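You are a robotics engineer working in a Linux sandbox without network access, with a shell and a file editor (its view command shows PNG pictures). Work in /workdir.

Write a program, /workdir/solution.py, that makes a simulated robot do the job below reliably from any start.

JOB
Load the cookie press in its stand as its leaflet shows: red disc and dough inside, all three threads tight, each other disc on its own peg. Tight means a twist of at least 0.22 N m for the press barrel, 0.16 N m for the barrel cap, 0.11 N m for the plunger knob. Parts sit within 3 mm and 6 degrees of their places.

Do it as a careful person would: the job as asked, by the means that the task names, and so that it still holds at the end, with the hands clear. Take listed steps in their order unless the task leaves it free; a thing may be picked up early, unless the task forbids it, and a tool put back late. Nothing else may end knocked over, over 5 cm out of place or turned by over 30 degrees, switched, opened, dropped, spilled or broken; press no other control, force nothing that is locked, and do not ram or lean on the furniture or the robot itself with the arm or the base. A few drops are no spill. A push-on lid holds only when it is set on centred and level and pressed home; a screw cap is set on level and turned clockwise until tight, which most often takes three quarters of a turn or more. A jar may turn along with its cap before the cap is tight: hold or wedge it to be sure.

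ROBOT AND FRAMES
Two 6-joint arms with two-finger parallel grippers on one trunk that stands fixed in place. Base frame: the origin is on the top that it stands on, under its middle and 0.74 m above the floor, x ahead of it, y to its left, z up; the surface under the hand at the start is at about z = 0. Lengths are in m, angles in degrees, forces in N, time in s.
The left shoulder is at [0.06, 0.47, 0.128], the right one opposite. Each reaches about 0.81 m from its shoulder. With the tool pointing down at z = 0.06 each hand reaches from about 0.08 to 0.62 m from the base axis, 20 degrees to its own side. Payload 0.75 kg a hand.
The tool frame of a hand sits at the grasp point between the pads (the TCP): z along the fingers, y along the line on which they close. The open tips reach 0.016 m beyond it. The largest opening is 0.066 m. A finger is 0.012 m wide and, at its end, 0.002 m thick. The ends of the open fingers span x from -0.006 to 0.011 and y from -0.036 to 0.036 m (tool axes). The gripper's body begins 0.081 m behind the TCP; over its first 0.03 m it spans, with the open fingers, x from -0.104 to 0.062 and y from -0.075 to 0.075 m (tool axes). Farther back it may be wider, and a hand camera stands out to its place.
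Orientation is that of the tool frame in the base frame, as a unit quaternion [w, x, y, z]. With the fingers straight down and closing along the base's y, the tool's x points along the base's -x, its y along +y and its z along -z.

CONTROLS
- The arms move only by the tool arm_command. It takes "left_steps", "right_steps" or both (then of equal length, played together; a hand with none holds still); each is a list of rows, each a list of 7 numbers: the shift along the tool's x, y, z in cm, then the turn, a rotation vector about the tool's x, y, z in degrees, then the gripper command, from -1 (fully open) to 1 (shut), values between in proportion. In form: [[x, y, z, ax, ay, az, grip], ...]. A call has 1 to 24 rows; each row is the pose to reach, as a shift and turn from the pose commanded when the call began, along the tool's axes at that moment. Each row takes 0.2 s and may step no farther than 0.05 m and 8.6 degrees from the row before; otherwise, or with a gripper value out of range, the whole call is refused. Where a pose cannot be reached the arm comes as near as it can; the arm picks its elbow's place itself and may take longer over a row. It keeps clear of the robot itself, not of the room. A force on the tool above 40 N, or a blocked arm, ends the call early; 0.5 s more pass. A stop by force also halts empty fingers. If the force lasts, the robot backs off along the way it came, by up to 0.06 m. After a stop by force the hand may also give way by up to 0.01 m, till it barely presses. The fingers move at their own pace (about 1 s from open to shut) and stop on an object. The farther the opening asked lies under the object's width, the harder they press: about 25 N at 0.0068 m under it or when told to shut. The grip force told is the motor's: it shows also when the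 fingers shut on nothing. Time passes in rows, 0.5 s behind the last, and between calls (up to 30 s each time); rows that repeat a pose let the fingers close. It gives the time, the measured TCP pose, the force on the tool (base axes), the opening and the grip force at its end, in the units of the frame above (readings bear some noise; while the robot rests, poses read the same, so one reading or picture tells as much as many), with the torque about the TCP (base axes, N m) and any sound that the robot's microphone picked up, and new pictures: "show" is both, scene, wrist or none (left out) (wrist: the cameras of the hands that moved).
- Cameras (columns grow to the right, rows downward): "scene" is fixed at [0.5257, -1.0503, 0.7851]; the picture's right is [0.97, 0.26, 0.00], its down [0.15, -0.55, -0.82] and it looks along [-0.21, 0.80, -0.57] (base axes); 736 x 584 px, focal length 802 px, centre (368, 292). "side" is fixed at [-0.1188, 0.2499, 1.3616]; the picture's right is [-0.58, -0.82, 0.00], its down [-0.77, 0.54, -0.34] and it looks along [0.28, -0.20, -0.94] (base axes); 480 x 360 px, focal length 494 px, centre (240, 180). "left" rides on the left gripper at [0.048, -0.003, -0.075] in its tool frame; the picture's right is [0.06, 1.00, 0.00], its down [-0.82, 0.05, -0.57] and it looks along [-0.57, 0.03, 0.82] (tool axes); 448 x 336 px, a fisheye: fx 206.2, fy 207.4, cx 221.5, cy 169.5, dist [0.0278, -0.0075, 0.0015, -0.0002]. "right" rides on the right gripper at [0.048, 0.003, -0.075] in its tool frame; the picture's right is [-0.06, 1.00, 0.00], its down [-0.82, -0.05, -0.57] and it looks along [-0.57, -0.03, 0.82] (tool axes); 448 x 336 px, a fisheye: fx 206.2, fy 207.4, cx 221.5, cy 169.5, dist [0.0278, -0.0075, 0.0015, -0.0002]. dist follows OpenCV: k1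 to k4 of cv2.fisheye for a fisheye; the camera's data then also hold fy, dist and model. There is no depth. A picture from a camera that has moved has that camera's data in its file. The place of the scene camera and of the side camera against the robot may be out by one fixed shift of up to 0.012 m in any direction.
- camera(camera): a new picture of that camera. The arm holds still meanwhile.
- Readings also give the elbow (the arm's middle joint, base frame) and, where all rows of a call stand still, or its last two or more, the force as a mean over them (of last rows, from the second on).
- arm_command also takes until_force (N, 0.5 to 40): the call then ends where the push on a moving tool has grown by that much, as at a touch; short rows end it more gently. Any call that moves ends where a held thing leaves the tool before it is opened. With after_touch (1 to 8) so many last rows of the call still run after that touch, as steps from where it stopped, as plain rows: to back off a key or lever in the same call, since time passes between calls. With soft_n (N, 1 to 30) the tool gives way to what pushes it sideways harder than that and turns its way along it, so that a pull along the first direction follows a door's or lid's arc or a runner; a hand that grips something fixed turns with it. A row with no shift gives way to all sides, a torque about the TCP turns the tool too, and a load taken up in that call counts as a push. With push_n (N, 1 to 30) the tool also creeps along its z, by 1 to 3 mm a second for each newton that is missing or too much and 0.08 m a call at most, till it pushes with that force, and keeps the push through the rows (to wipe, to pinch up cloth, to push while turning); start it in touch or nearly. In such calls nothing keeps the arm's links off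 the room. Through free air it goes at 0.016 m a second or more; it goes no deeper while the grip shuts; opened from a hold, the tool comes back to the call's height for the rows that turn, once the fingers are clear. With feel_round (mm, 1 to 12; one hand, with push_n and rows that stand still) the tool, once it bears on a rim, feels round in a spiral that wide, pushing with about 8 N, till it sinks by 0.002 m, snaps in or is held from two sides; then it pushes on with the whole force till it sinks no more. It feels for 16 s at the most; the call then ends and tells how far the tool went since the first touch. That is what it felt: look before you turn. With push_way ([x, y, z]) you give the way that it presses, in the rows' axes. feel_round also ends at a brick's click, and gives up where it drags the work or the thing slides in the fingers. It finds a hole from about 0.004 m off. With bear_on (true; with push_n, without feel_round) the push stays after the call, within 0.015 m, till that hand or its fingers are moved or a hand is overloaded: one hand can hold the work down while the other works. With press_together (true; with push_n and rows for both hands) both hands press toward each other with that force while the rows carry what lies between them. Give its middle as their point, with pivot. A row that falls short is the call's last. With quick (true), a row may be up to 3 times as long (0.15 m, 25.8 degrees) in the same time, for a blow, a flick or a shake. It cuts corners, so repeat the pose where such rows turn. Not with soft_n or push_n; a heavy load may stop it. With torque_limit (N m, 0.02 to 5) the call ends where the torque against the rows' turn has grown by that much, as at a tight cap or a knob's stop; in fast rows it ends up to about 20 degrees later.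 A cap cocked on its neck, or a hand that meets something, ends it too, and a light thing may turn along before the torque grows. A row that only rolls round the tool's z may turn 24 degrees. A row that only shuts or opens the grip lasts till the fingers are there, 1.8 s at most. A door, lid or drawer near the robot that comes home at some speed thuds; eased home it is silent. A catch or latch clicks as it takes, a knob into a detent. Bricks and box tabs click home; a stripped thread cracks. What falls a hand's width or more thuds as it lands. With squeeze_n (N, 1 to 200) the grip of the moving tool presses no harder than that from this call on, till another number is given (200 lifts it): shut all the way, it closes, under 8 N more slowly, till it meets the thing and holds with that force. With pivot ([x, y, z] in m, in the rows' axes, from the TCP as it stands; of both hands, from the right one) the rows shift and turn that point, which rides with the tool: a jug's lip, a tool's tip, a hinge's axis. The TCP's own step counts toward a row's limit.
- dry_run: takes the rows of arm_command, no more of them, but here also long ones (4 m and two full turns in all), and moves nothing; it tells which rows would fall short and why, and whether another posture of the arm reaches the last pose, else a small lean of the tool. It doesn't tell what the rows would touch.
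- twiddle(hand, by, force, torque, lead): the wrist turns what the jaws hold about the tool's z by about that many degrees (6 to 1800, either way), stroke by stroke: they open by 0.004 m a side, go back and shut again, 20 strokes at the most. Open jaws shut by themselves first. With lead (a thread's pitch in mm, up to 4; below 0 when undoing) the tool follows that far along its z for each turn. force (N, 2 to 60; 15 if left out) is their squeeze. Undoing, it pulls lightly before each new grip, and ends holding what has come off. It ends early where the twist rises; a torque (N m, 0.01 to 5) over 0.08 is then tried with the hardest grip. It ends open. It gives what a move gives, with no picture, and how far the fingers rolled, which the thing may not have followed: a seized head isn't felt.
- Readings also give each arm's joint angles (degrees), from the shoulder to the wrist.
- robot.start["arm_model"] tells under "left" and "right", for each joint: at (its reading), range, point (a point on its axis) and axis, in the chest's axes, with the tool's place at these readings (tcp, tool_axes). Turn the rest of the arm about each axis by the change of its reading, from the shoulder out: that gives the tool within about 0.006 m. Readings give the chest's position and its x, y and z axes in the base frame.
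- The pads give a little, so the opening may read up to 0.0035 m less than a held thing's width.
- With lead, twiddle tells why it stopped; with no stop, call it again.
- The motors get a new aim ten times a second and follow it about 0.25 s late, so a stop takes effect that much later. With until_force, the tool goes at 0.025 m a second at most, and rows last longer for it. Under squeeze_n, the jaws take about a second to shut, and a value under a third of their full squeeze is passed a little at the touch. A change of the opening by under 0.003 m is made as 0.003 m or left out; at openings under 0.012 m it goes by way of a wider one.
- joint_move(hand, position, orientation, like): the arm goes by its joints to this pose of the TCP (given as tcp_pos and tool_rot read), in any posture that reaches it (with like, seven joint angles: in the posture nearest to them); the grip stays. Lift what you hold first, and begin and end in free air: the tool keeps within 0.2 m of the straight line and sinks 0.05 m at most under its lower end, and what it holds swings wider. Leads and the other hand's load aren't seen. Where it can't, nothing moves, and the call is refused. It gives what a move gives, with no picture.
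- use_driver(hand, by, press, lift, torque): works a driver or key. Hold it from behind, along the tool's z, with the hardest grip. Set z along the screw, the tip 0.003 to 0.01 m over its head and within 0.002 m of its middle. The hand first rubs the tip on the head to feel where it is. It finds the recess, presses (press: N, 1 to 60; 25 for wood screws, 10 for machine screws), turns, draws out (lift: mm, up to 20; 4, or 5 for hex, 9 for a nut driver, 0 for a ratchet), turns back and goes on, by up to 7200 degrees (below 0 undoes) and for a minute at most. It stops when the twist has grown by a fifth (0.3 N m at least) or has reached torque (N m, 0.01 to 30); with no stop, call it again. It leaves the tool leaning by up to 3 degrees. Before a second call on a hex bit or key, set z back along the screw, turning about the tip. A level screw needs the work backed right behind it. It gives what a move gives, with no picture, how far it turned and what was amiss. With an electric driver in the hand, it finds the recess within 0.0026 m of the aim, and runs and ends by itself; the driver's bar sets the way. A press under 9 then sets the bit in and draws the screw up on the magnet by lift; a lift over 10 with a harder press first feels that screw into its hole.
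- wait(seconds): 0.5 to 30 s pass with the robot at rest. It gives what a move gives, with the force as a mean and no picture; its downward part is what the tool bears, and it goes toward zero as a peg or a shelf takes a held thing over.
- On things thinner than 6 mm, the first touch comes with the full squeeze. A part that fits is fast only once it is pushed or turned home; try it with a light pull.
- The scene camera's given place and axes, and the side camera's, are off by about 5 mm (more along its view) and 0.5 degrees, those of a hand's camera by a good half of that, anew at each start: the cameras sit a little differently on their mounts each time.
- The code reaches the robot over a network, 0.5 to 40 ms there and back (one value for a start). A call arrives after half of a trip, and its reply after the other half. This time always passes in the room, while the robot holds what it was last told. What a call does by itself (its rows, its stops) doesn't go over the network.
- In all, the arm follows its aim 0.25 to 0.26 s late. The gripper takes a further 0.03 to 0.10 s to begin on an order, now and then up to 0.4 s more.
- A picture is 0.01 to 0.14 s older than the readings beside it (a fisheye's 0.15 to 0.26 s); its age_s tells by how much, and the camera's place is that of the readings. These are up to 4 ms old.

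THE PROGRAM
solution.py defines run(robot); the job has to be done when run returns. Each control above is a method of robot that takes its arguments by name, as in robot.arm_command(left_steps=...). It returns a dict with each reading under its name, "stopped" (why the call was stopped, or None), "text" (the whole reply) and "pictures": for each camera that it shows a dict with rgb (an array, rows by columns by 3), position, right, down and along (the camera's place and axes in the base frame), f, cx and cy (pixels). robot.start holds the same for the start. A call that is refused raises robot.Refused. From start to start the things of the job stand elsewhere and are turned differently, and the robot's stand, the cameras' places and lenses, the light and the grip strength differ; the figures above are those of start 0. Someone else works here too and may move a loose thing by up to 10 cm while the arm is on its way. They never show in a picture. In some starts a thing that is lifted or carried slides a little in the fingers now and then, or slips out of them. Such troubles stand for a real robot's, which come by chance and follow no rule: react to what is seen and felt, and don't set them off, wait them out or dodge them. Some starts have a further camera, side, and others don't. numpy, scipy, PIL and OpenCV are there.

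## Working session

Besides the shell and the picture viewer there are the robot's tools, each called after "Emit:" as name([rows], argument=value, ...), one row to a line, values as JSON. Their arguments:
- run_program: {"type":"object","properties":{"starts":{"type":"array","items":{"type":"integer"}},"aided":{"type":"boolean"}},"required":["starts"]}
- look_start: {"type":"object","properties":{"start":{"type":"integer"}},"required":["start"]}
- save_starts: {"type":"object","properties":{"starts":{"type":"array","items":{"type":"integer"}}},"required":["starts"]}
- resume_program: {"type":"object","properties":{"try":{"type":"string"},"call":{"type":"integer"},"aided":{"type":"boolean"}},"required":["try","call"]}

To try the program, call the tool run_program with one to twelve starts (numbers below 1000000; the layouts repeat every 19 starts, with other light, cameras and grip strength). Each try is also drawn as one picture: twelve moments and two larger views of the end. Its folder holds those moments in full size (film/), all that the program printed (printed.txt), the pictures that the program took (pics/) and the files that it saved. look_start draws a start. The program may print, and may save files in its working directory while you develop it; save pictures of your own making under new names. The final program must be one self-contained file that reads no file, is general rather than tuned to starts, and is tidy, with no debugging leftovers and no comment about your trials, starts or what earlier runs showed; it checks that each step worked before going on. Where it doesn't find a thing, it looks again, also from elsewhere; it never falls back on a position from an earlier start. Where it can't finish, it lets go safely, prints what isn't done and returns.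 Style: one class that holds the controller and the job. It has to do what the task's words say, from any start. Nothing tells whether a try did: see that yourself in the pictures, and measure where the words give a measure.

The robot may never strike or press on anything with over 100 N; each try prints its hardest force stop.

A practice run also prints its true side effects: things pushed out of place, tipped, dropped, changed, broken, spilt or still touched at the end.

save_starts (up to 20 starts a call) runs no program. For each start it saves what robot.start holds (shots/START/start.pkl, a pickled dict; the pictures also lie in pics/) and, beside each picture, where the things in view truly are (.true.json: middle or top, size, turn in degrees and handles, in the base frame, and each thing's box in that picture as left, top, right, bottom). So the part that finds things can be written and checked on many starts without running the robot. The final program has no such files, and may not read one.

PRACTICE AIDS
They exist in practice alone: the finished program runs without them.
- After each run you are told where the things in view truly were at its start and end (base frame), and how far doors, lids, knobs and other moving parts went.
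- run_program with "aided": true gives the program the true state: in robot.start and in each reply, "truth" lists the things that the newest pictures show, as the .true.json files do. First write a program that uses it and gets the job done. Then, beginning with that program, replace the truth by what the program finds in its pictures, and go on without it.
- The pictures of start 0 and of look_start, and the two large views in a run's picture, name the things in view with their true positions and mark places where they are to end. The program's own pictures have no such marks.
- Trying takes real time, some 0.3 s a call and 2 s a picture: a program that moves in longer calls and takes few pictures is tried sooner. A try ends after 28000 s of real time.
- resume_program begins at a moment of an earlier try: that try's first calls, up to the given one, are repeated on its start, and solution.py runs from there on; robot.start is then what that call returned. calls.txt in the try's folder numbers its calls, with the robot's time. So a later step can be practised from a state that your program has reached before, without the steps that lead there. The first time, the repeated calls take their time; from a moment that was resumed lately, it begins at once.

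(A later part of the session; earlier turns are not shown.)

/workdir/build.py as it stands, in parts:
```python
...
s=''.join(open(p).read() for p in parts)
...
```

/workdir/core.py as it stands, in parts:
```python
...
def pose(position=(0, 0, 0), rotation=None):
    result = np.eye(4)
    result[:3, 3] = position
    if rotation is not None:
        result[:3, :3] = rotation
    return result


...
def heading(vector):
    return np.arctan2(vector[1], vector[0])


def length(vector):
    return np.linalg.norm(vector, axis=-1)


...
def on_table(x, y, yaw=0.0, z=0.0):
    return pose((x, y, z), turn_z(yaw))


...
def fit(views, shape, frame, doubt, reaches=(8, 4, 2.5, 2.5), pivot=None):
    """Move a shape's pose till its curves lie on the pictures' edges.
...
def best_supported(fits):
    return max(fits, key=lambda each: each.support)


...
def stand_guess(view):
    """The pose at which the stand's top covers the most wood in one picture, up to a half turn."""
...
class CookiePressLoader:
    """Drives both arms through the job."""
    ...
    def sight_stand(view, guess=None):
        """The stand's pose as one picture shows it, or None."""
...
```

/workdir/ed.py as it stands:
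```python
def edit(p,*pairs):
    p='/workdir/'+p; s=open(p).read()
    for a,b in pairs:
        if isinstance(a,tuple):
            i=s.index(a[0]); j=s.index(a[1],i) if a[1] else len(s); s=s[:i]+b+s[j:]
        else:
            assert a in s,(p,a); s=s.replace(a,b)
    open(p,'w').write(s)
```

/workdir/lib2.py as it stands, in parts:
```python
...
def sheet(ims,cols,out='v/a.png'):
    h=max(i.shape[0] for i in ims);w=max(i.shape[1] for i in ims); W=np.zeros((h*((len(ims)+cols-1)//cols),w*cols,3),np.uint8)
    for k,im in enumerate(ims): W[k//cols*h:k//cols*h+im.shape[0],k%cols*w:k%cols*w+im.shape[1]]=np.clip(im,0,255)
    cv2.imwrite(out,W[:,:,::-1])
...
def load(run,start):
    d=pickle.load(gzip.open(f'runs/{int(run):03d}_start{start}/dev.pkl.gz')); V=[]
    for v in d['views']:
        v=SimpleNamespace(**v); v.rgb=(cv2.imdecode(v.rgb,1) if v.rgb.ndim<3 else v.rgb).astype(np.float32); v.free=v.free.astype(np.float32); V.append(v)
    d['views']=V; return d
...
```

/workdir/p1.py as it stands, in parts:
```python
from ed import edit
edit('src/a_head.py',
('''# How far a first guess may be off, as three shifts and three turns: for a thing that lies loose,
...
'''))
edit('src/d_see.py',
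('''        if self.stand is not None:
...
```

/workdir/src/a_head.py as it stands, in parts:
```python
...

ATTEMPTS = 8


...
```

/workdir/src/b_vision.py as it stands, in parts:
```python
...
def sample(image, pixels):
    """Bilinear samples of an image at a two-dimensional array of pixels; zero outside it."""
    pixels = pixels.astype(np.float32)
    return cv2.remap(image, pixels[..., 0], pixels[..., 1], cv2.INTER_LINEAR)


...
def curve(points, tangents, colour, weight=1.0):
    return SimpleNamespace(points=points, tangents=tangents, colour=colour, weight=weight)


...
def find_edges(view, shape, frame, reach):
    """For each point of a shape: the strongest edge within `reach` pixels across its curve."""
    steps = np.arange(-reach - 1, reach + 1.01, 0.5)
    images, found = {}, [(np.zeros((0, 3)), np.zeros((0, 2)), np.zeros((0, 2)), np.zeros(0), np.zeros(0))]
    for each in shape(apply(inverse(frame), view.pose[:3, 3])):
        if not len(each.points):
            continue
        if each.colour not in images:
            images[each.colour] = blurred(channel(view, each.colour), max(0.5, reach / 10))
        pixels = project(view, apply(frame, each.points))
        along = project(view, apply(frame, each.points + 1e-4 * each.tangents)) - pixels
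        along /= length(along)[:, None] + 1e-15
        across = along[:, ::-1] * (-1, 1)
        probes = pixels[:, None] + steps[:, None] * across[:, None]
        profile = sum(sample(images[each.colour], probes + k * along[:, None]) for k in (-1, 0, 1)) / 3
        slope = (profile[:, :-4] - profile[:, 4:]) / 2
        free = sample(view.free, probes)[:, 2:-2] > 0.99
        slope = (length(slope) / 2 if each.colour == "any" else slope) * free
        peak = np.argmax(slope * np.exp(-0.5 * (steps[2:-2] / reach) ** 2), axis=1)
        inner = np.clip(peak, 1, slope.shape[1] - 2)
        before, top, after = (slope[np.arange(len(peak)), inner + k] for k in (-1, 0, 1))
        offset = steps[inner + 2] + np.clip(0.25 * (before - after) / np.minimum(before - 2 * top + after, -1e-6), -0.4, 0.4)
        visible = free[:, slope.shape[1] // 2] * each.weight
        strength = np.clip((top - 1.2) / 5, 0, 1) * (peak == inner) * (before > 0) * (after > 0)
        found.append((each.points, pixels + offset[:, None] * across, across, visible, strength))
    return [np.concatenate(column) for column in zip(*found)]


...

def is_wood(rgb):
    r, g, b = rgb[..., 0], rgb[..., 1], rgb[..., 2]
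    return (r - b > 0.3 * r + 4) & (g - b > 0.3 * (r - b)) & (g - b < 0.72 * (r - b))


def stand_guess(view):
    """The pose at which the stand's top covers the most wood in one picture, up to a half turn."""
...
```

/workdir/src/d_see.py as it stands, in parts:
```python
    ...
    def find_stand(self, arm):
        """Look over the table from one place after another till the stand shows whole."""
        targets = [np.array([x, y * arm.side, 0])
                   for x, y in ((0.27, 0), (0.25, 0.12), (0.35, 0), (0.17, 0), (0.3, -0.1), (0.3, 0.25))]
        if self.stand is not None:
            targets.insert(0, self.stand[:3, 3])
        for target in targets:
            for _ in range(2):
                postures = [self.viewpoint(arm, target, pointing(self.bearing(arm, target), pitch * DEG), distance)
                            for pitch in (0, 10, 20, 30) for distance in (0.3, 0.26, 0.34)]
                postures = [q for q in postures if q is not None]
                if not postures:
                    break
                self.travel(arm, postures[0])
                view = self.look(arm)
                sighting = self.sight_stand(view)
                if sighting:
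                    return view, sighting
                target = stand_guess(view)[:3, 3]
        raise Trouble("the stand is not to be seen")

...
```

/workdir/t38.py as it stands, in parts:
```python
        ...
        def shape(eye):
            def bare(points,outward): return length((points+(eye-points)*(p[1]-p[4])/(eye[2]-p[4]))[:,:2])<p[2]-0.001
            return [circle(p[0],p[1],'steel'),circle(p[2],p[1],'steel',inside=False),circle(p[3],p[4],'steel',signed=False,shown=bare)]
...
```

View /workdir/v/a.png

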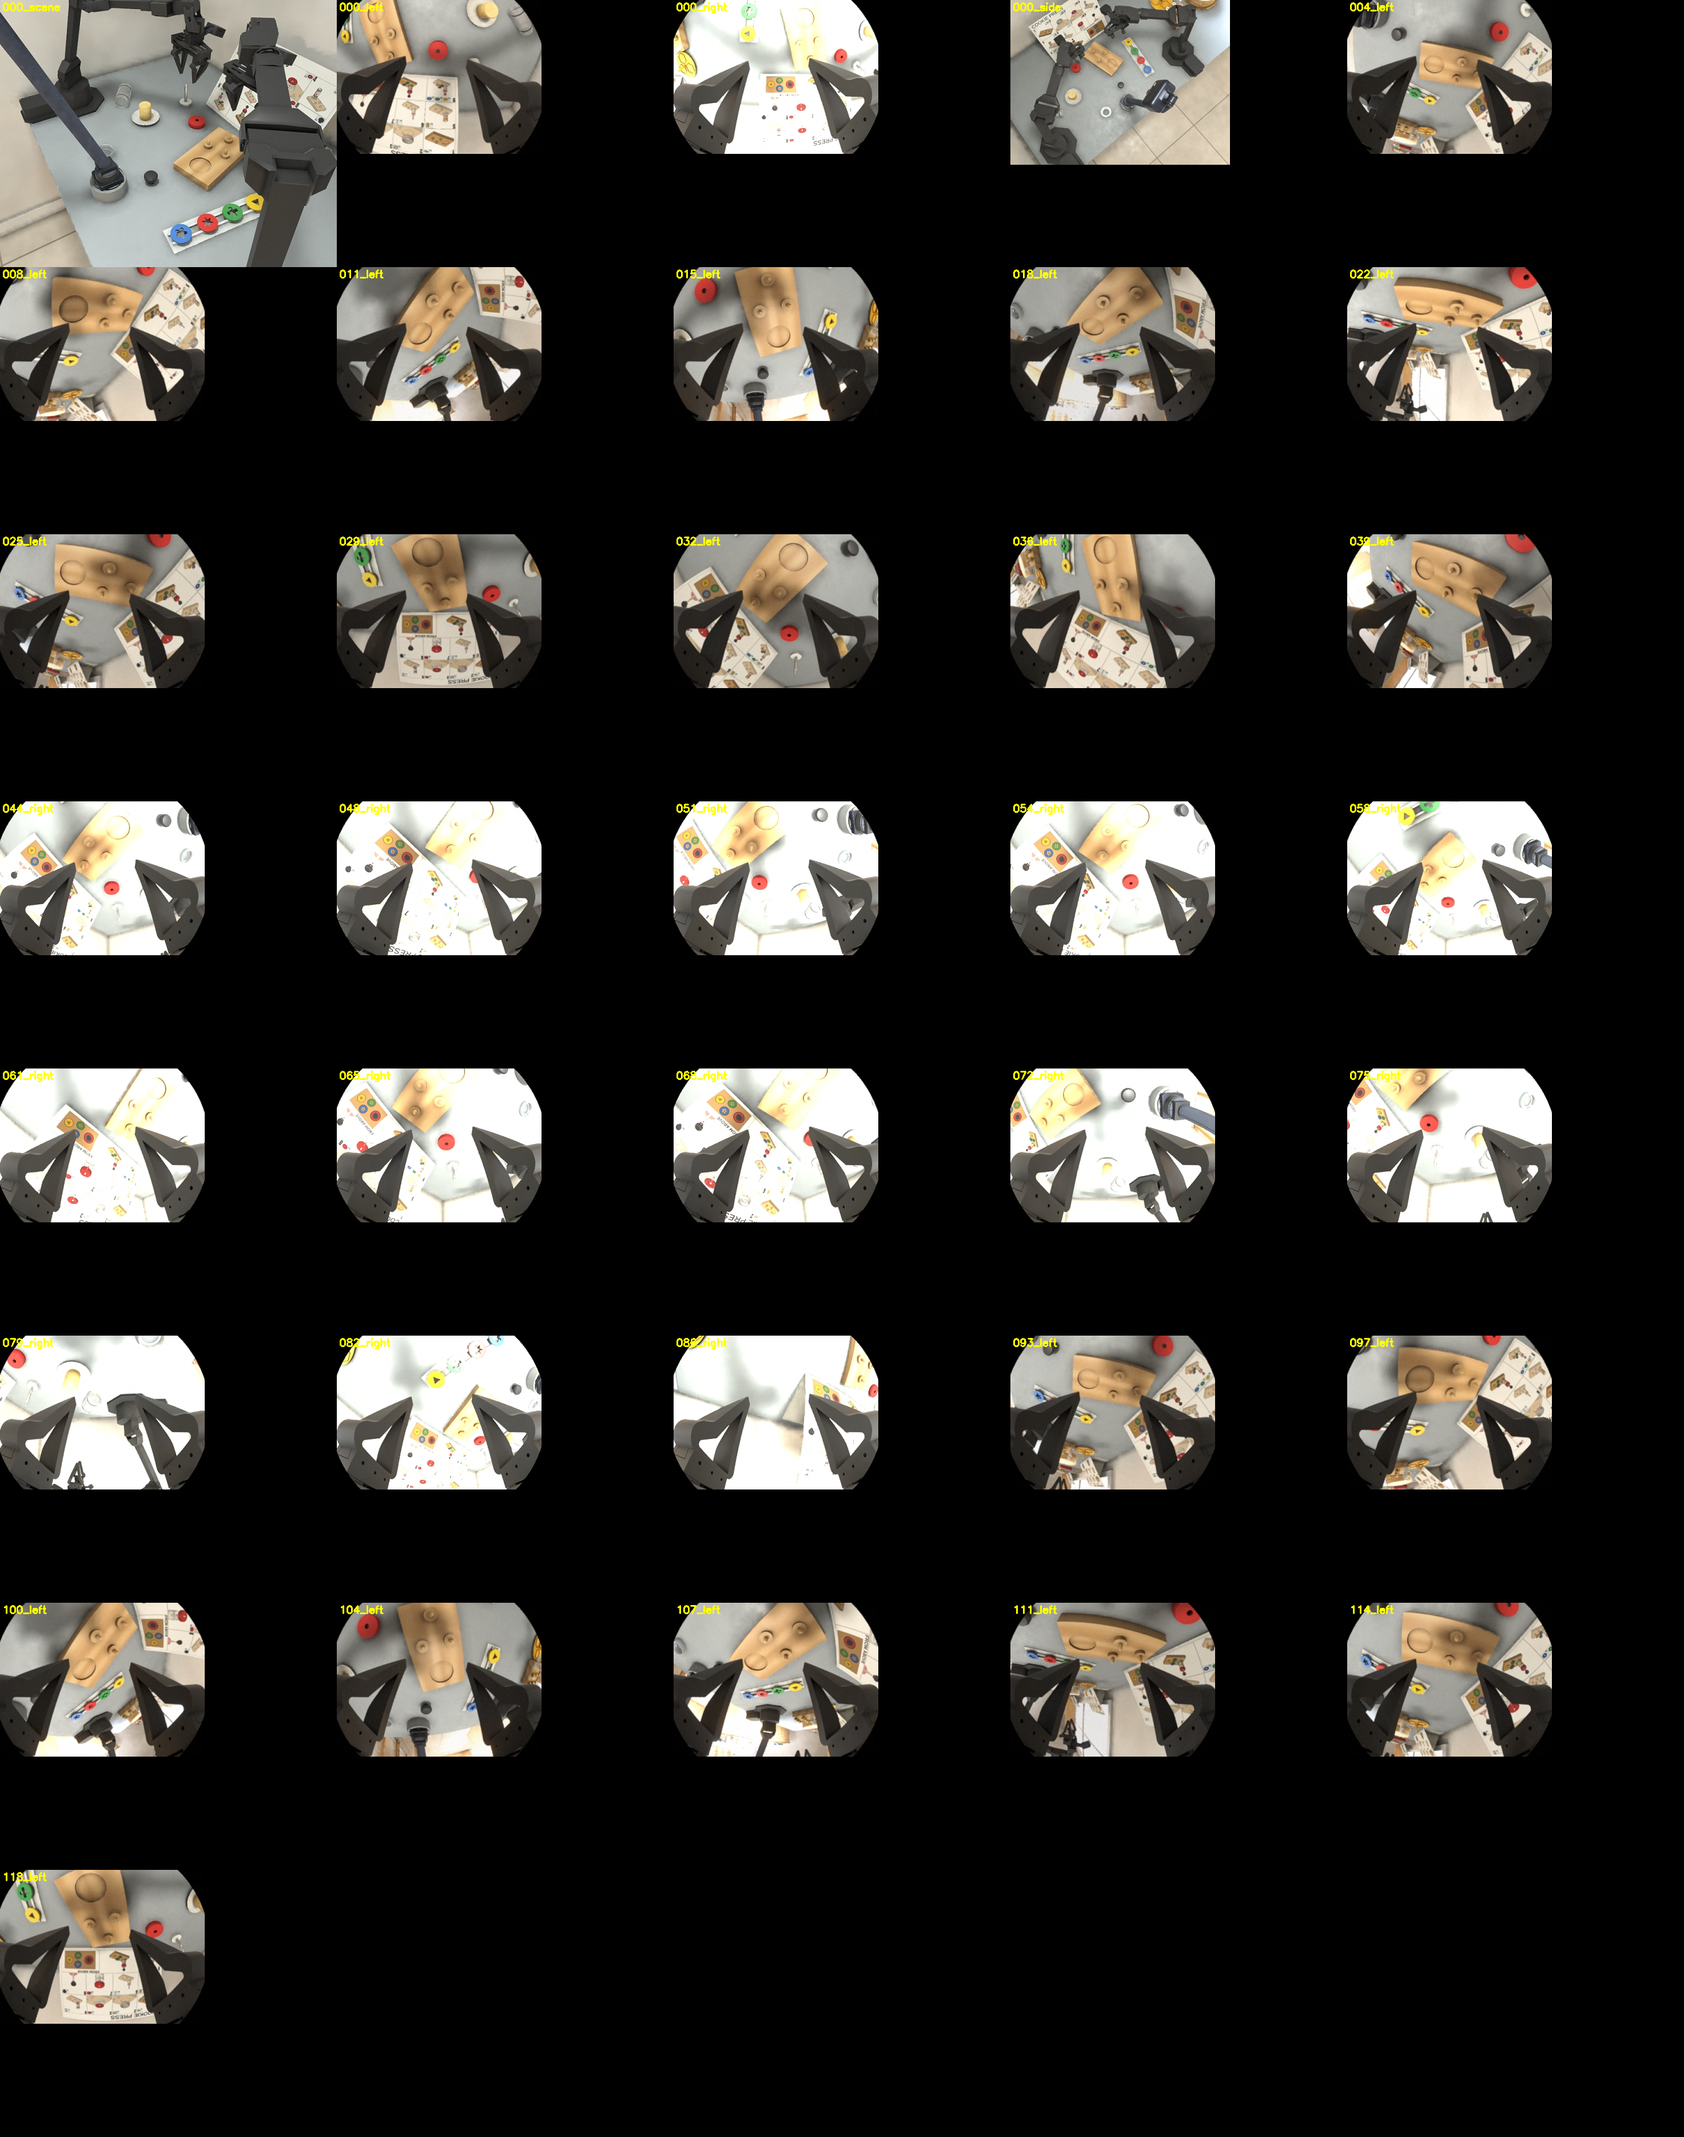

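```bash
cd /workdir && cmp solution.py solution_104.py && cat x2.py | head -120 && cat e16.py && cat build.py
```

```text
_fit=fit; FITLOG=[]
def fit(views,shape,frame,doubt,*a,**k):
    r=_fit(views,shape,frame,doubt,*a,**k); FITLOG.append(r); return r
_match=closest_match; MATCH=[]
def closest_match(*a):
    MATCH.append(_match(*a)); return MATCH[-1]
def lastfits(n=2): return ' '.join(f'{r.share:.2f}/{r.visible:.0f}' for r in FITLOG[-n:])
class Job(Dev):
    def rel(s,name):
        t,st=s.true(name),s.true('stand')
        if not t or not st: return None
        F=on_table(*st['centre'][:2],st['yaw']*DEG); p=apply(inverse(F),t['centre'])[:2]-PEGS.get(name,(WELL_X,0))
        return f"{name} {(p*1000).round(1)} z{t['foot_top_z'][0]*1000:.0f} t{t['tilt']} y{t['yaw']:.0f}"
    def report(s,*names):
        s.robot.camera(camera='scene'); print('  TRUTH',' | '.join(str(s.rel(n)) for n in names or s.placed))
    def err(s,name,F):
        t,st=s.true(name),s.true('stand')
        if not t or F is None: return None
        return ((middle(name,F)-t['centre'])*1000).round(1)
    def sight(s,view,name,doubt):
        r=super().sight(view,name,doubt); s.views[-1]['tag']=name; s.views[-1]['seen']=r
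        print(f'   [{s.robot.n}] sight',name,lastfits(),'err',s.err(name,r),'tilt',None if r is None else round(tilt(r)/DEG,1)); return r
    def sight_held(s,arm):
        g=arm.grasp; r=super().sight_held(arm); n=arm.held; s.views[-1]['tag']='held'; s.views[-1]['seen']=s.places[n]; t=s.true(n)
        print(f'   [{s.robot.n}] held',n,lastfits(),'change',((apply(arm.grasp,PARTS[n].grip*UP)-apply(g,PARTS[n].grip*UP))*1000).round(1),round(length(arm.grasp[:3,2]-g[:3,2])/DEG,1),'err',s.err(n,s.places[n]),'foot',round(s.places[n][2,3]*1000,1),'tilt',round(tilt(s.places[n])/DEG,1),t and t['tilt'],'F',s.reply[arm.name+'_wrist_force']); return r
    def track_stand(s,view):
        r=super().track_stand(view); st=s.true('stand')
        print(f'   [{s.robot.n}] stand',r,lastfits(2),'err',((s.stand[:3,3]-[*st['centre'][:2],0])*1000).round(1),round(wrapped(heading(s.stand[:,0])-st['yaw']*DEG)/DEG,1)); return r
    def choose_grasp(s,name,frame,homeward=True):
        p=super().choose_grasp(name,frame,homeward)
        if sys._getframe(1).f_code.co_name=='take': print(' plan',name,round(p.cost,2),*(() if np.isinf(p.cost) else (p.arm.name,'lean',round(np.arctan2(-p.grasp[0,2],-p.grasp[2,2])/DEG))))
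        return p
    def choose_screwing(s,name):
        p=super().choose_screwing(name); print(' plan screw',name,round(p.cost,2),p.arm.name,'lean',round(180-tilt(s.forward(p.arm,p.q))/DEG),'stroke',round(p.stroke/DEG),'holder',(p.hold.q/DEG).round(),'lean',round(180-tilt(p.hold.tool)/DEG)); return p
    def stroke(s,arm,holder,name,tool,angle,winding):
        t=s.turns[name]; r=super().stroke(arm,holder,name,tool,angle,winding); x=s.robot.log[-3][3]; print(f'   [{s.robot.n}] stroke',round((s.turns[name]-t)*360),r,'wind',winding,'Fz',x[arm.name+'_wrist_force'][2],'Mz',x[arm.name+'_wrist_torque'][2],'gf',x[arm.name+'_gripper_force'],x[holder.name+'_gripper_force'],'hold',(s.miss(holder,s.hold)*1e3).round(),end=''); s.report(name,THREADS[name].base); return r
    def wind_up(s,arm,name,*p):
        k=len(s.robot.log); r=super().wind_up(arm,name,*p); L=[x[3] for x in s.robot.log[k:]]
        print('   wind',name,r,'M',[round(100*x[arm.name+'_wrist_torque'][2]) for x in L],'H',[round(-100*x[s.other(arm).name+'_wrist_torque'][2]) for x in L[-5:]],'F',[round(x[arm.name+'_wrist_force'][2]) for x in L[::3]]); return r
    def survey(s,*a):
        r=super().survey(*a); print(' survey',' '.join(f'{n}:{length(s.err(n,F)):.0f}' for n,F in s.places.items() if s.true(n))); return r
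    def put(c,n):
        super().put(n); c.report(); c.checkpoint(n)
    def screw(c,n):
        super().screw(n); c.report(); c.checkpoint(n+'_tight')
    def sight_rod(s,arm):
        b=s.places['plunger'][:3,3].copy(); r=super().sight_rod(arm); print(f'   [{s.robot.n}] rod',lastfits(1),((r-b)*1e3).round(1),'err',s.err('plunger',s.places['plunger'])); return r
    def stand_has_moved(s,arm):
        r=super().stand_has_moved(arm); print(f'   [{s.robot.n}] moved?',r,lastfits(1),((best_supported(FITLOG[-2:]).pose-s.stand)[:3,3]*1e3).round(1)); return r
    def barrel_has_caught(s,arm):
        r=super().barrel_has_caught(arm); print(f'   [{s.robot.n}] caught?',r,lastfits(3),[float(round((f.pose[2,3]-s.stand[2,3])*1e3,1)) for f in FITLOG[-3:]],s.rel('barrel')); return r
    def shows_seated(s,v,name):
        F=s.places[name]; r=super().shows_seated(v,name); x=''; s.views[-1]['tag']=name; s.views[-1]['seen']=s.places[name]
        if name in('red','dough'): x=s.rel(name)
        else: x=' '.join(f"{f.share:.2f}/{f.visible:.0f}{((f.pose-F)[:3,3]*1e3).round(1)}t{tilt(f.pose)/DEG:.1f}" for f in (max(FITLOG[-4-6*(name=='barrel'):][:2],key=lambda e:e.support),max(FITLOG[-2-6*(name=='barrel'):],key=lambda e:e.support)))
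        print(f'   [{s.robot.n}] seated?',name,r,x); return r
    def inspect(s,name,guess):
        k=len(s.views); r=super().inspect(name,guess); t=s.true(name)
        for v in s.views[k:]: v['tag']=name; v['kind']='near'; v['seen']=MATCH[-1][0]
        print(f'   [{s.robot.n}] INSPECT',name,r,round(MATCH[-1][1],2),'views',len(s.views)-k,'guess err',s.err(name,guess),'err',s.err(name,MATCH[-1][0]),'tilt',round(tilt(MATCH[-1][0])/DEG),t and t['tilt']); return r
    def set_down(s,arm):
        n=arm.held; super().set_down(arm); s.robot.camera(camera='scene'); t=s.true(n); print(f'   [{s.robot.n}] SET DOWN',n,'tilt',round(tilt(s.places[n])/DEG),t and t['tilt'],'err',s.err(n,s.places[n]))
    def grasp(s,arm,name,tool,low):
        r=super().grasp(arm,name,tool,low); print(f'   [{s.robot.n}] grasp',name,r,'gap',round(arm.gap*1e3,1)); return r
    def search_stand(s,arm):
        print(f'   [{s.robot.n}] search_stand'); super().search_stand(arm); print('   found',lastfits(2))
    def load_press(c):
        if not c.arms[1].calibrated: c.attempt(c.calibrate); c.checkpoint('cal')
        if not c.places: c.attempt(c.take_stock); c.checkpoint('survey')
        for _ in range(20):
            if c.steps_left(): c.attempt(c.advance)
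def drive(c):
    t0=time.time(); out=sys.stdout; sys.stdout=open('log.txt','w',buffering=1)
    try: c.work(); c.report()
    except Exception: traceback.print_exc(file=sys.stdout,chain=False); c.checkpoint('fail')
    sys.stdout.close(); sys.stdout=out; c.dump(); L=open('log.txt').read().split('\n')
    print('\n'.join([l[:150] for l in L if l.startswith(('Trying','Giving','Not done','The cookie','Trace'))][:12]+[l[:400] for l in L[-2:-1]]))
    print('real',round(time.time()-t0),'calls',c.robot.n,'t',c.reply['t'])
class Job(Job):
    def tellfoot(s,name,x):
        s.robot.camera(camera='scene'); t,g=s.true(name),s.true('ring')
        if t and g: print('   FOOT',name,x,'true',t['foot_top_z'],'tilt',t['tilt'],'rel',((np.array(t['centre'])-g['centre'])*1e3).round(1),'ring',g['foot_top_z'][0],g['tilt'])
    def enter(s,arm,*a):
        r=super().enter(arm,*a); s.tellfoot(arm.held,round(r*1e3,1)); return r
    def sight_ring(s,arm):
        r=super().sight_ring(arm); print('   OFFSET',((s.places['red']-s.places['ring'])[:2,3]*1e3).round(1),'foot',round(s.foot('red')*1e3,1),'grasp',(arm.grasp[:3,3]*1e3).round(1),'F',s.reply[arm.name+'_wrist_force']); return r
    @contextmanager
    def reaching_in(s,h,mark):
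        try:
            with super().reaching_in(h,mark):
                s.hold=h.tool; print(f'   [{s.robot.n}] HOLDER miss',(s.miss(h.arm,h.tool)*1e3).round(1)); yield
        except Trouble as e: print('   HOLDER trouble',e); raise
    def release(s,arm):
        n=arm.held
        if n=='dough': print('   DROP holder gap',s.other(arm).gap,'F',s.reply[arm.name+'_wrist_force'],s.reply[arm.name+'_gripper_force'],end=''); s.report('barrel','dough')
        super().release(arm)
        if n=='dough': s.report('barrel','dough')
def run(robot):
    drive(Job(robot))
class Job(Job):
    def advance(s):
        try: super().advance()
        except (Trouble,s.robot.Refused): raise
        except Exception: traceback.print_exc(file=sys.stdout,chain=False); raise
    def review(s):
        super().review(); print('   REVIEW',s.placed)
import sys,glob
parts=sorted(glob.glob('src/[a-y]_*.py'))
s=''.join(open(p).read() for p in parts)
open('core.py','w').write(s)
if len(sys.argv)>1: s+='\n'+open('devbase.py').read()+''.join('\n'+open(f).read() for f in sys.argv[1:])
else: s+=open('src/z_run.py').read()
open('solution.py','w').write(s)
```

```bash
cd /workdir && cat > t106.py <<'E'
from lib2 import *
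d=load(96,158); V=d['views']; print(d.keys(), len(V), [k for k in vars(V[0])])
S=CookiePressLoader.sight_stand(V[0]); stand=on_table(*S.pose[:2,3],heading(S.pose[:,0])); print(stand[:3,3])
for k,v in enumerate(V[:26]):
    white=((v.rgb.min(-1)>245)*v.free).sum()/v.free.sum()
    g=stand_guess(v)
    a=best_supported([fit([v],stand_shape,e,[0.02]*3+[0.08]*3,(14,10,6,4,2.5,2.5)) for e in (g,g@on_table(0,0,np.pi))])
    b=fit([v],stand_shape,stand,[0.02]*3+[0.08]*3,(14,10,6,4,2.5,2.5))
    print(k,getattr(v,'arm',None),f'white {white:.2f} guess off {length((g-stand)[:2,3]):.3f} | {a.support:.0f} {a.share:.2f} | {b.support:.0f} {b.share:.2f}',((b.pose-stand)[:3,3]*1e3).round())
E
python3 t106.py
```

```text
dict_keys(['views', 'log', 'start', 'arms']) 194 ['arm', 'read', 'rgb', 'margin', 'seat', 'focal', 'centre', 'lens', 'pose', 'tool', 'free', 'n', 'held', 'grasp', 'gap', 'truth', 'stand', 'places', 't']
[ 0.32 -0.05  0.  ]
0 left white 0.00 guess off 0.004 | 150 0.88 | 151 0.89 [0. 0. 1.]
1 left white 0.00 guess off 0.011 | 128 0.90 | 128 0.90 [ 5. -8.  0.]
2 left white 0.00 guess off 0.008 | 168 0.92 | 97 0.55 [ 3. -4. -1.]
3 left white 0.04 guess off 0.011 | 171 0.92 | 171 0.92 [ 5. -9. -1.]
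4 left white 0.00 guess off 0.009 | 132 0.92 | 132 0.92 [ 4. -8.  0.]
5 left white 0.07 guess off 0.006 | 98 0.47 | 178 0.87 [ 4. -8. -0.]
6 left white 0.00 guess off 0.009 | 127 0.91 | 127 0.91 [ 3. -8.  1.]
7 left white 0.00 guess off 0.009 | 159 0.91 | 159 0.91 [ 3. -9.  0.]
8 left white 0.00 guess off 0.009 | 177 0.95 | 177 0.95 [ 3. -9. -0.]
9 left white 0.00 guess off 0.009 | 168 0.91 | 169 0.91 [ 3. -9.  0.]
10 left white 0.05 guess off 0.009 | 186 0.92 | 186 0.91 [ 3. -9.  0.]
11 right white 0.50 guess off 0.097 | 54 0.37 | 159 0.79 [ -3. -17.   1.]
12 right white 0.70 guess off 0.262 | 34 0.27 | 73 0.53 [ -3. -10.   3.]
13 right white 0.64 guess off 0.044 | 25 0.17 | 69 0.39 [-11.  -9.   0.]
14 right white 0.62 guess off 0.131 | 41 0.24 | 154 0.77 [ -3. -15.   3.]
15 right white 0.63 guess off 0.130 | 27 0.35 | 89 0.69 [ -1. -25.   1.]
16 right white 0.71 guess off 0.285 | 33 0.30 | 73 0.40 [-0. -9.  3.]
17 right white 0.59 guess off 0.102 | 60 0.41 | 131 0.80 [ -5. -16.   3.]
18 right white 0.64 guess off 0.239 | 0 0.00 | 97 0.65 [ -3. -10.   6.]
19 right white 0.56 guess off 0.377 | 4 0.15 | 61 0.34 [-20.   5.  11.]
20 right white 0.68 guess off 0.349 | 5 0.07 | 41 0.31 [ 11.   6. -32.]
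21 right white 0.72 guess off 0.395 | 1 0.01 | 0 0.00 [0. 0. 0.]
22 right white 0.73 guess off 0.327 | 0 0.00 | 56 0.69 [ 19.  35. -34.]
23 right white 0.71 guess off 0.239 | 1 0.05 | 54 0.65 [15. -5. -6.]
24 left white 0.01 guess off 0.009 | 186 0.89 | 187 0.89 [ 3. -9. -0.]
25 left white 0.00 guess off 0.009 | 139 0.90 | 139 0.90 [ 2. -8.  0.]
```

```bash
cd /workdir && cat > e200.py <<'E'
from ed import edit
edit('src/b_vision.py',('''def is_wood(rgb):
    r, g, b = rgb[..., 0], rgb[..., 1], rgb[..., 2]
    return (r - b > 0.3 * r + 4) & (g - b > 0.3 * (r - b)) & (g - b < 0.72 * (r - b))
''','''def is_wood(rgb):
    """Wood is brown, or pale yellow where the picture is overexposed."""
    r, g, b = rgb[..., 0], rgb[..., 1], rgb[..., 2]
    brown, bleached = (r - b > 0.3 * r + 4) & (g - b < 0.72 * (r - b)), (r > 245) & (r - b > 30)
    return (brown | bleached) & (g - b > 0.3 * (r - b))
'''))
edit('src/d_see.py',('''                sighting = self.sight_stand(view)
                if sighting:
                    return view, sighting''','''                sighting = self.sight_stand(view) or self.sight_stand(view, self.stand)
                if sighting:
                    return view, sighting'''))
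E
python3 e200.py; python3 build.py x2.py e16.py; python3 t106.py; python3 - <<'E'
from lib2 import *
V=load(96,158)['views']
for k in (11,12,15,22): v=V[k]; print(k,v.rgb.reshape(-1,3).max(0),np.median(v.rgb[v.free>0],axis=0))
sheet([V[k].rgb for k in (11,12,13,15,19,22)],3)
E
grep -n "stopped\|def \|class " devbase.py | cut -c1-200
```

```text
dict_keys(['views', 'log', 'start', 'arms']) 194 ['arm', 'read', 'rgb', 'margin', 'seat', 'focal', 'centre', 'lens', 'pose', 'tool', 'free', 'n', 'held', 'grasp', 'gap', 'truth', 'stand', 'places', 't']
[ 0.32 -0.05  0.  ]
0 left white 0.00 guess off 0.004 | 150 0.88 | 151 0.89 [0. 0. 1.]
1 left white 0.00 guess off 0.011 | 128 0.90 | 128 0.90 [ 5. -8.  0.]
2 left white 0.00 guess off 0.008 | 168 0.92 | 97 0.55 [ 3. -4. -1.]
3 left white 0.04 guess off 0.011 | 171 0.92 | 171 0.92 [ 5. -9. -1.]
4 left white 0.00 guess off 0.009 | 132 0.92 | 132 0.92 [ 4. -8.  0.]
5 left white 0.07 guess off 0.006 | 98 0.47 | 178 0.87 [ 4. -8. -0.]
6 left white 0.00 guess off 0.009 | 127 0.91 | 127 0.91 [ 3. -8.  1.]
7 left white 0.00 guess off 0.009 | 159 0.91 | 159 0.91 [ 3. -9.  0.]
8 left white 0.00 guess off 0.009 | 177 0.95 | 177 0.95 [ 3. -9. -0.]
9 left white 0.00 guess off 0.009 | 168 0.91 | 169 0.91 [ 3. -9.  0.]
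10 left white 0.05 guess off 0.009 | 186 0.92 | 186 0.91 [ 3. -9.  0.]
11 right white 0.50 guess off 0.042 | 74 0.48 | 159 0.79 [ -3. -17.   1.]
12 right white 0.70 guess off 0.262 | 34 0.27 | 73 0.53 [ -3. -10.   3.]
13 right white 0.64 guess off 0.022 | 142 0.79 | 69 0.39 [-11.  -9.   0.]
14 right white 0.62 guess off 0.101 | 67 0.44 | 154 0.77 [ -3. -15.   3.]
15 right white 0.63 guess off 0.034 | 89 0.69 | 89 0.69 [ -1. -25.   1.]
16 right white 0.71 guess off 0.285 | 33 0.30 | 73 0.40 [-0. -9.  3.]
17 right white 0.59 guess off 0.086 | 61 0.41 | 131 0.80 [ -5. -16.   3.]
18 right white 0.64 guess off 0.239 | 0 0.00 | 97 0.65 [ -3. -10.   6.]
19 right white 0.56 guess off 0.029 | 161 0.80 | 61 0.34 [-20.   5.  11.]
20 right white 0.68 guess off 0.021 | 75 0.89 | 41 0.31 [ 11.   6. -32.]
21 right white 0.72 guess off 0.395 | 1 0.01 | 0 0.00 [0. 0. 0.]
22 right white 0.73 guess off 0.034 | 62 0.62 | 56 0.69 [ 19.  35. -34.]
23 right white 0.71 guess off 0.015 | 56 0.49 | 54 0.65 [15. -5. -6.]
24 left white 0.01 guess off 0.009 | 186 0.89 | 187 0.89 [ 3. -9. -0.]
25 left white 0.00 guess off 0.009 | 139 0.90 | 139 0.90 [ 2. -8.  0.]
11 [255. 255. 255.] [253. 249. 249.]
12 [255. 255. 255.] [254. 250. 255.]
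15 [255. 255. 255.] [253. 250. 254.]
22 [255. 255. 255.] [255. 250. 255.]
3:class Spy:
5:    def __init__(s, robot):
8:    def __getattr__(s, name):
10:        def g(**k):
21:class Dev(CookiePressLoader):
22:    def __init__(s, robot):
25:    def note(s,reply):
27:    def look(s, arm, *a, **k):
32:    def dump(s):
35:    def checkpoint(s,tag):
40:    def restore(cls,robot,path):
44:    def true(s,name): return s.robot.truth.get(s.NAMES[name])
45:    def true_frame(s,name):
50:    def cheat(s):
56:    def tell(s,*names,cam='scene'):
60:    def say(s,arm,tag=''):
62:        print(f'{tag} [{s.robot.n}] t={r["t"]} tcp {(T[:3,3]*1000).round(1)} z-axis {(T[:2,2]/DEG).round(1)} F {r[arm.name+"_wrist_force"]} M {r[arm.name+"_wrist_torque"]} gap {arm.gap*1000:.1f} gf
```

View /workdir/v/a.png

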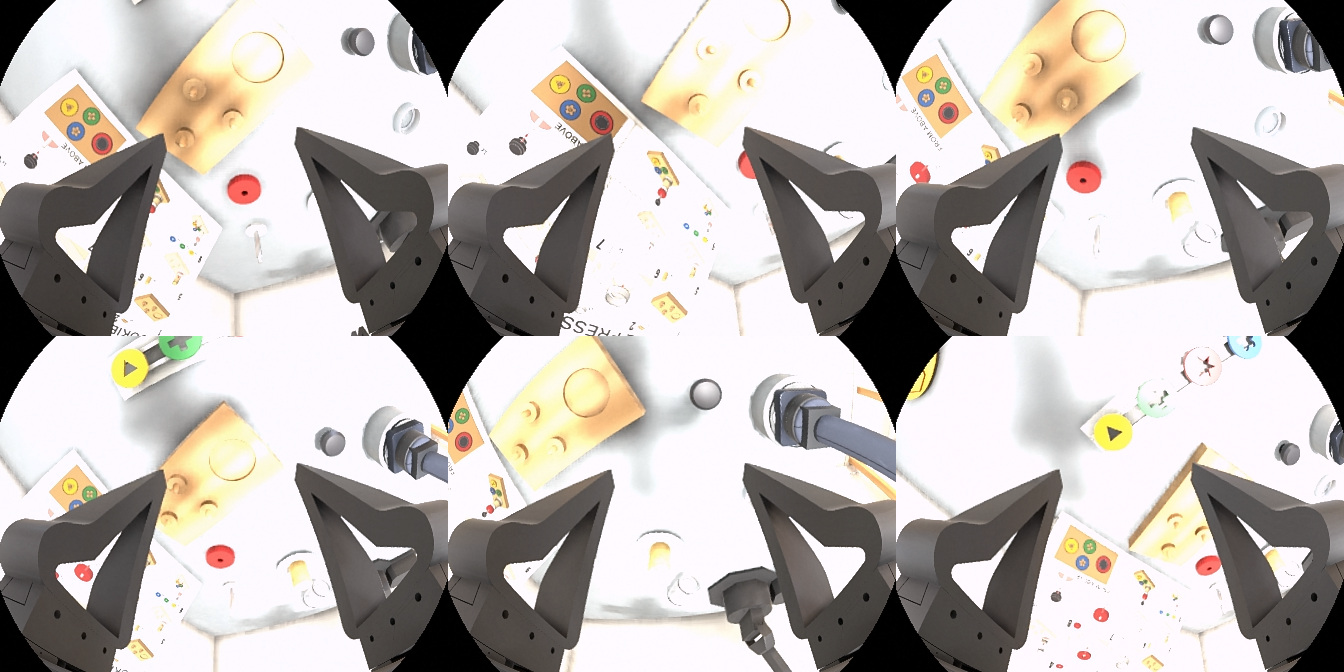

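```bash
cd /workdir && cat > e201.py <<'E'
from ed import edit
edit('src/b_vision.py',('''    """For each point of a shape: the strongest edge within `reach` pixels across its curve."""''',
'''    """For each point of a shape: the strongest edge within `reach` pixels across its curve. Glare hides a point."""'''),
('''        visible = free[:, slope.shape[1] // 2] * each.weight
''','''        visible = free[:, slope.shape[1] // 2] * (sample(view.rgb, probes).min((1, 2)) < GLARE) * each.weight
'''),
('(r > 245) & (r - b > 30)','(r > GLARE) & (r - b > 30)'))
edit('src/a_head.py',('''ATTEMPTS = 8
''','''# From this value on, a pixel is overexposed.
GLARE = 242
ATTEMPTS = 8
'''))
E
python3 e201.py; cat > e17.py <<'E'
class Job(Job):
    def send(s,arm,aims,**o):
        r=super().send(arm,aims,**o)
        if r and 'torque' not in r: print(f'   [{s.robot.n}] STOP',arm.name,r,[f.name for f in traceback.extract_stack()[-9:-1]],s.reply[arm.name+'_wrist_force'])
        return r
E
python3 build.py x2.py e16.py e17.py; python3 t106.py | sed -n 10,25p; grep -n "245" src/*.py
```

```text
7 left white 0.00 guess off 0.009 | 159 0.91 | 159 0.91 [ 3. -9.  0.]
8 left white 0.00 guess off 0.009 | 177 0.95 | 177 0.95 [ 3. -9. -0.]
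9 left white 0.00 guess off 0.009 | 168 0.91 | 169 0.91 [ 3. -9.  0.]
10 left white 0.05 guess off 0.009 | 186 0.92 | 186 0.91 [ 3. -9.  0.]
11 right white 0.50 guess off 0.042 | 71 0.50 | 156 0.92 [ -3. -17.   1.]
12 right white 0.70 guess off 0.262 | 30 0.33 | 70 0.80 [ -3. -10.   3.]
13 right white 0.64 guess off 0.022 | 142 0.91 | 71 0.46 [-11.  -9.   0.]
14 right white 0.62 guess off 0.101 | 67 0.48 | 151 0.93 [ -3. -15.   3.]
15 right white 0.63 guess off 0.034 | 89 0.79 | 90 0.80 [ -1. -25.   1.]
16 right white 0.71 guess off 0.285 | 33 0.48 | 73 0.55 [-0. -9.  3.]
17 right white 0.59 guess off 0.091 | 61 0.47 | 130 0.95 [ -5. -16.   3.]
18 right white 0.64 guess off 0.239 | 0 0.00 | 92 0.83 [ -3. -10.   6.]
19 right white 0.56 guess off 0.029 | 161 0.80 | 61 0.36 [-20.   5.  11.]
20 right white 0.68 guess off 0.021 | 75 0.89 | 41 0.35 [ 11.   6. -32.]
21 right white 0.72 guess off 0.395 | 1 0.02 | 0 0.00 [0. 0. 0.]
22 right white 0.73 guess off 0.034 | 63 0.68 | 56 0.69 [ 19.  35. -34.]
src/b_vision.py:40:    greys = pixels[(np.ptp(pixels, axis=1) < 0.2 * pixels.max(1)) & (pixels.max(1) < 245) & (pixels.min(1) > 50)]
```

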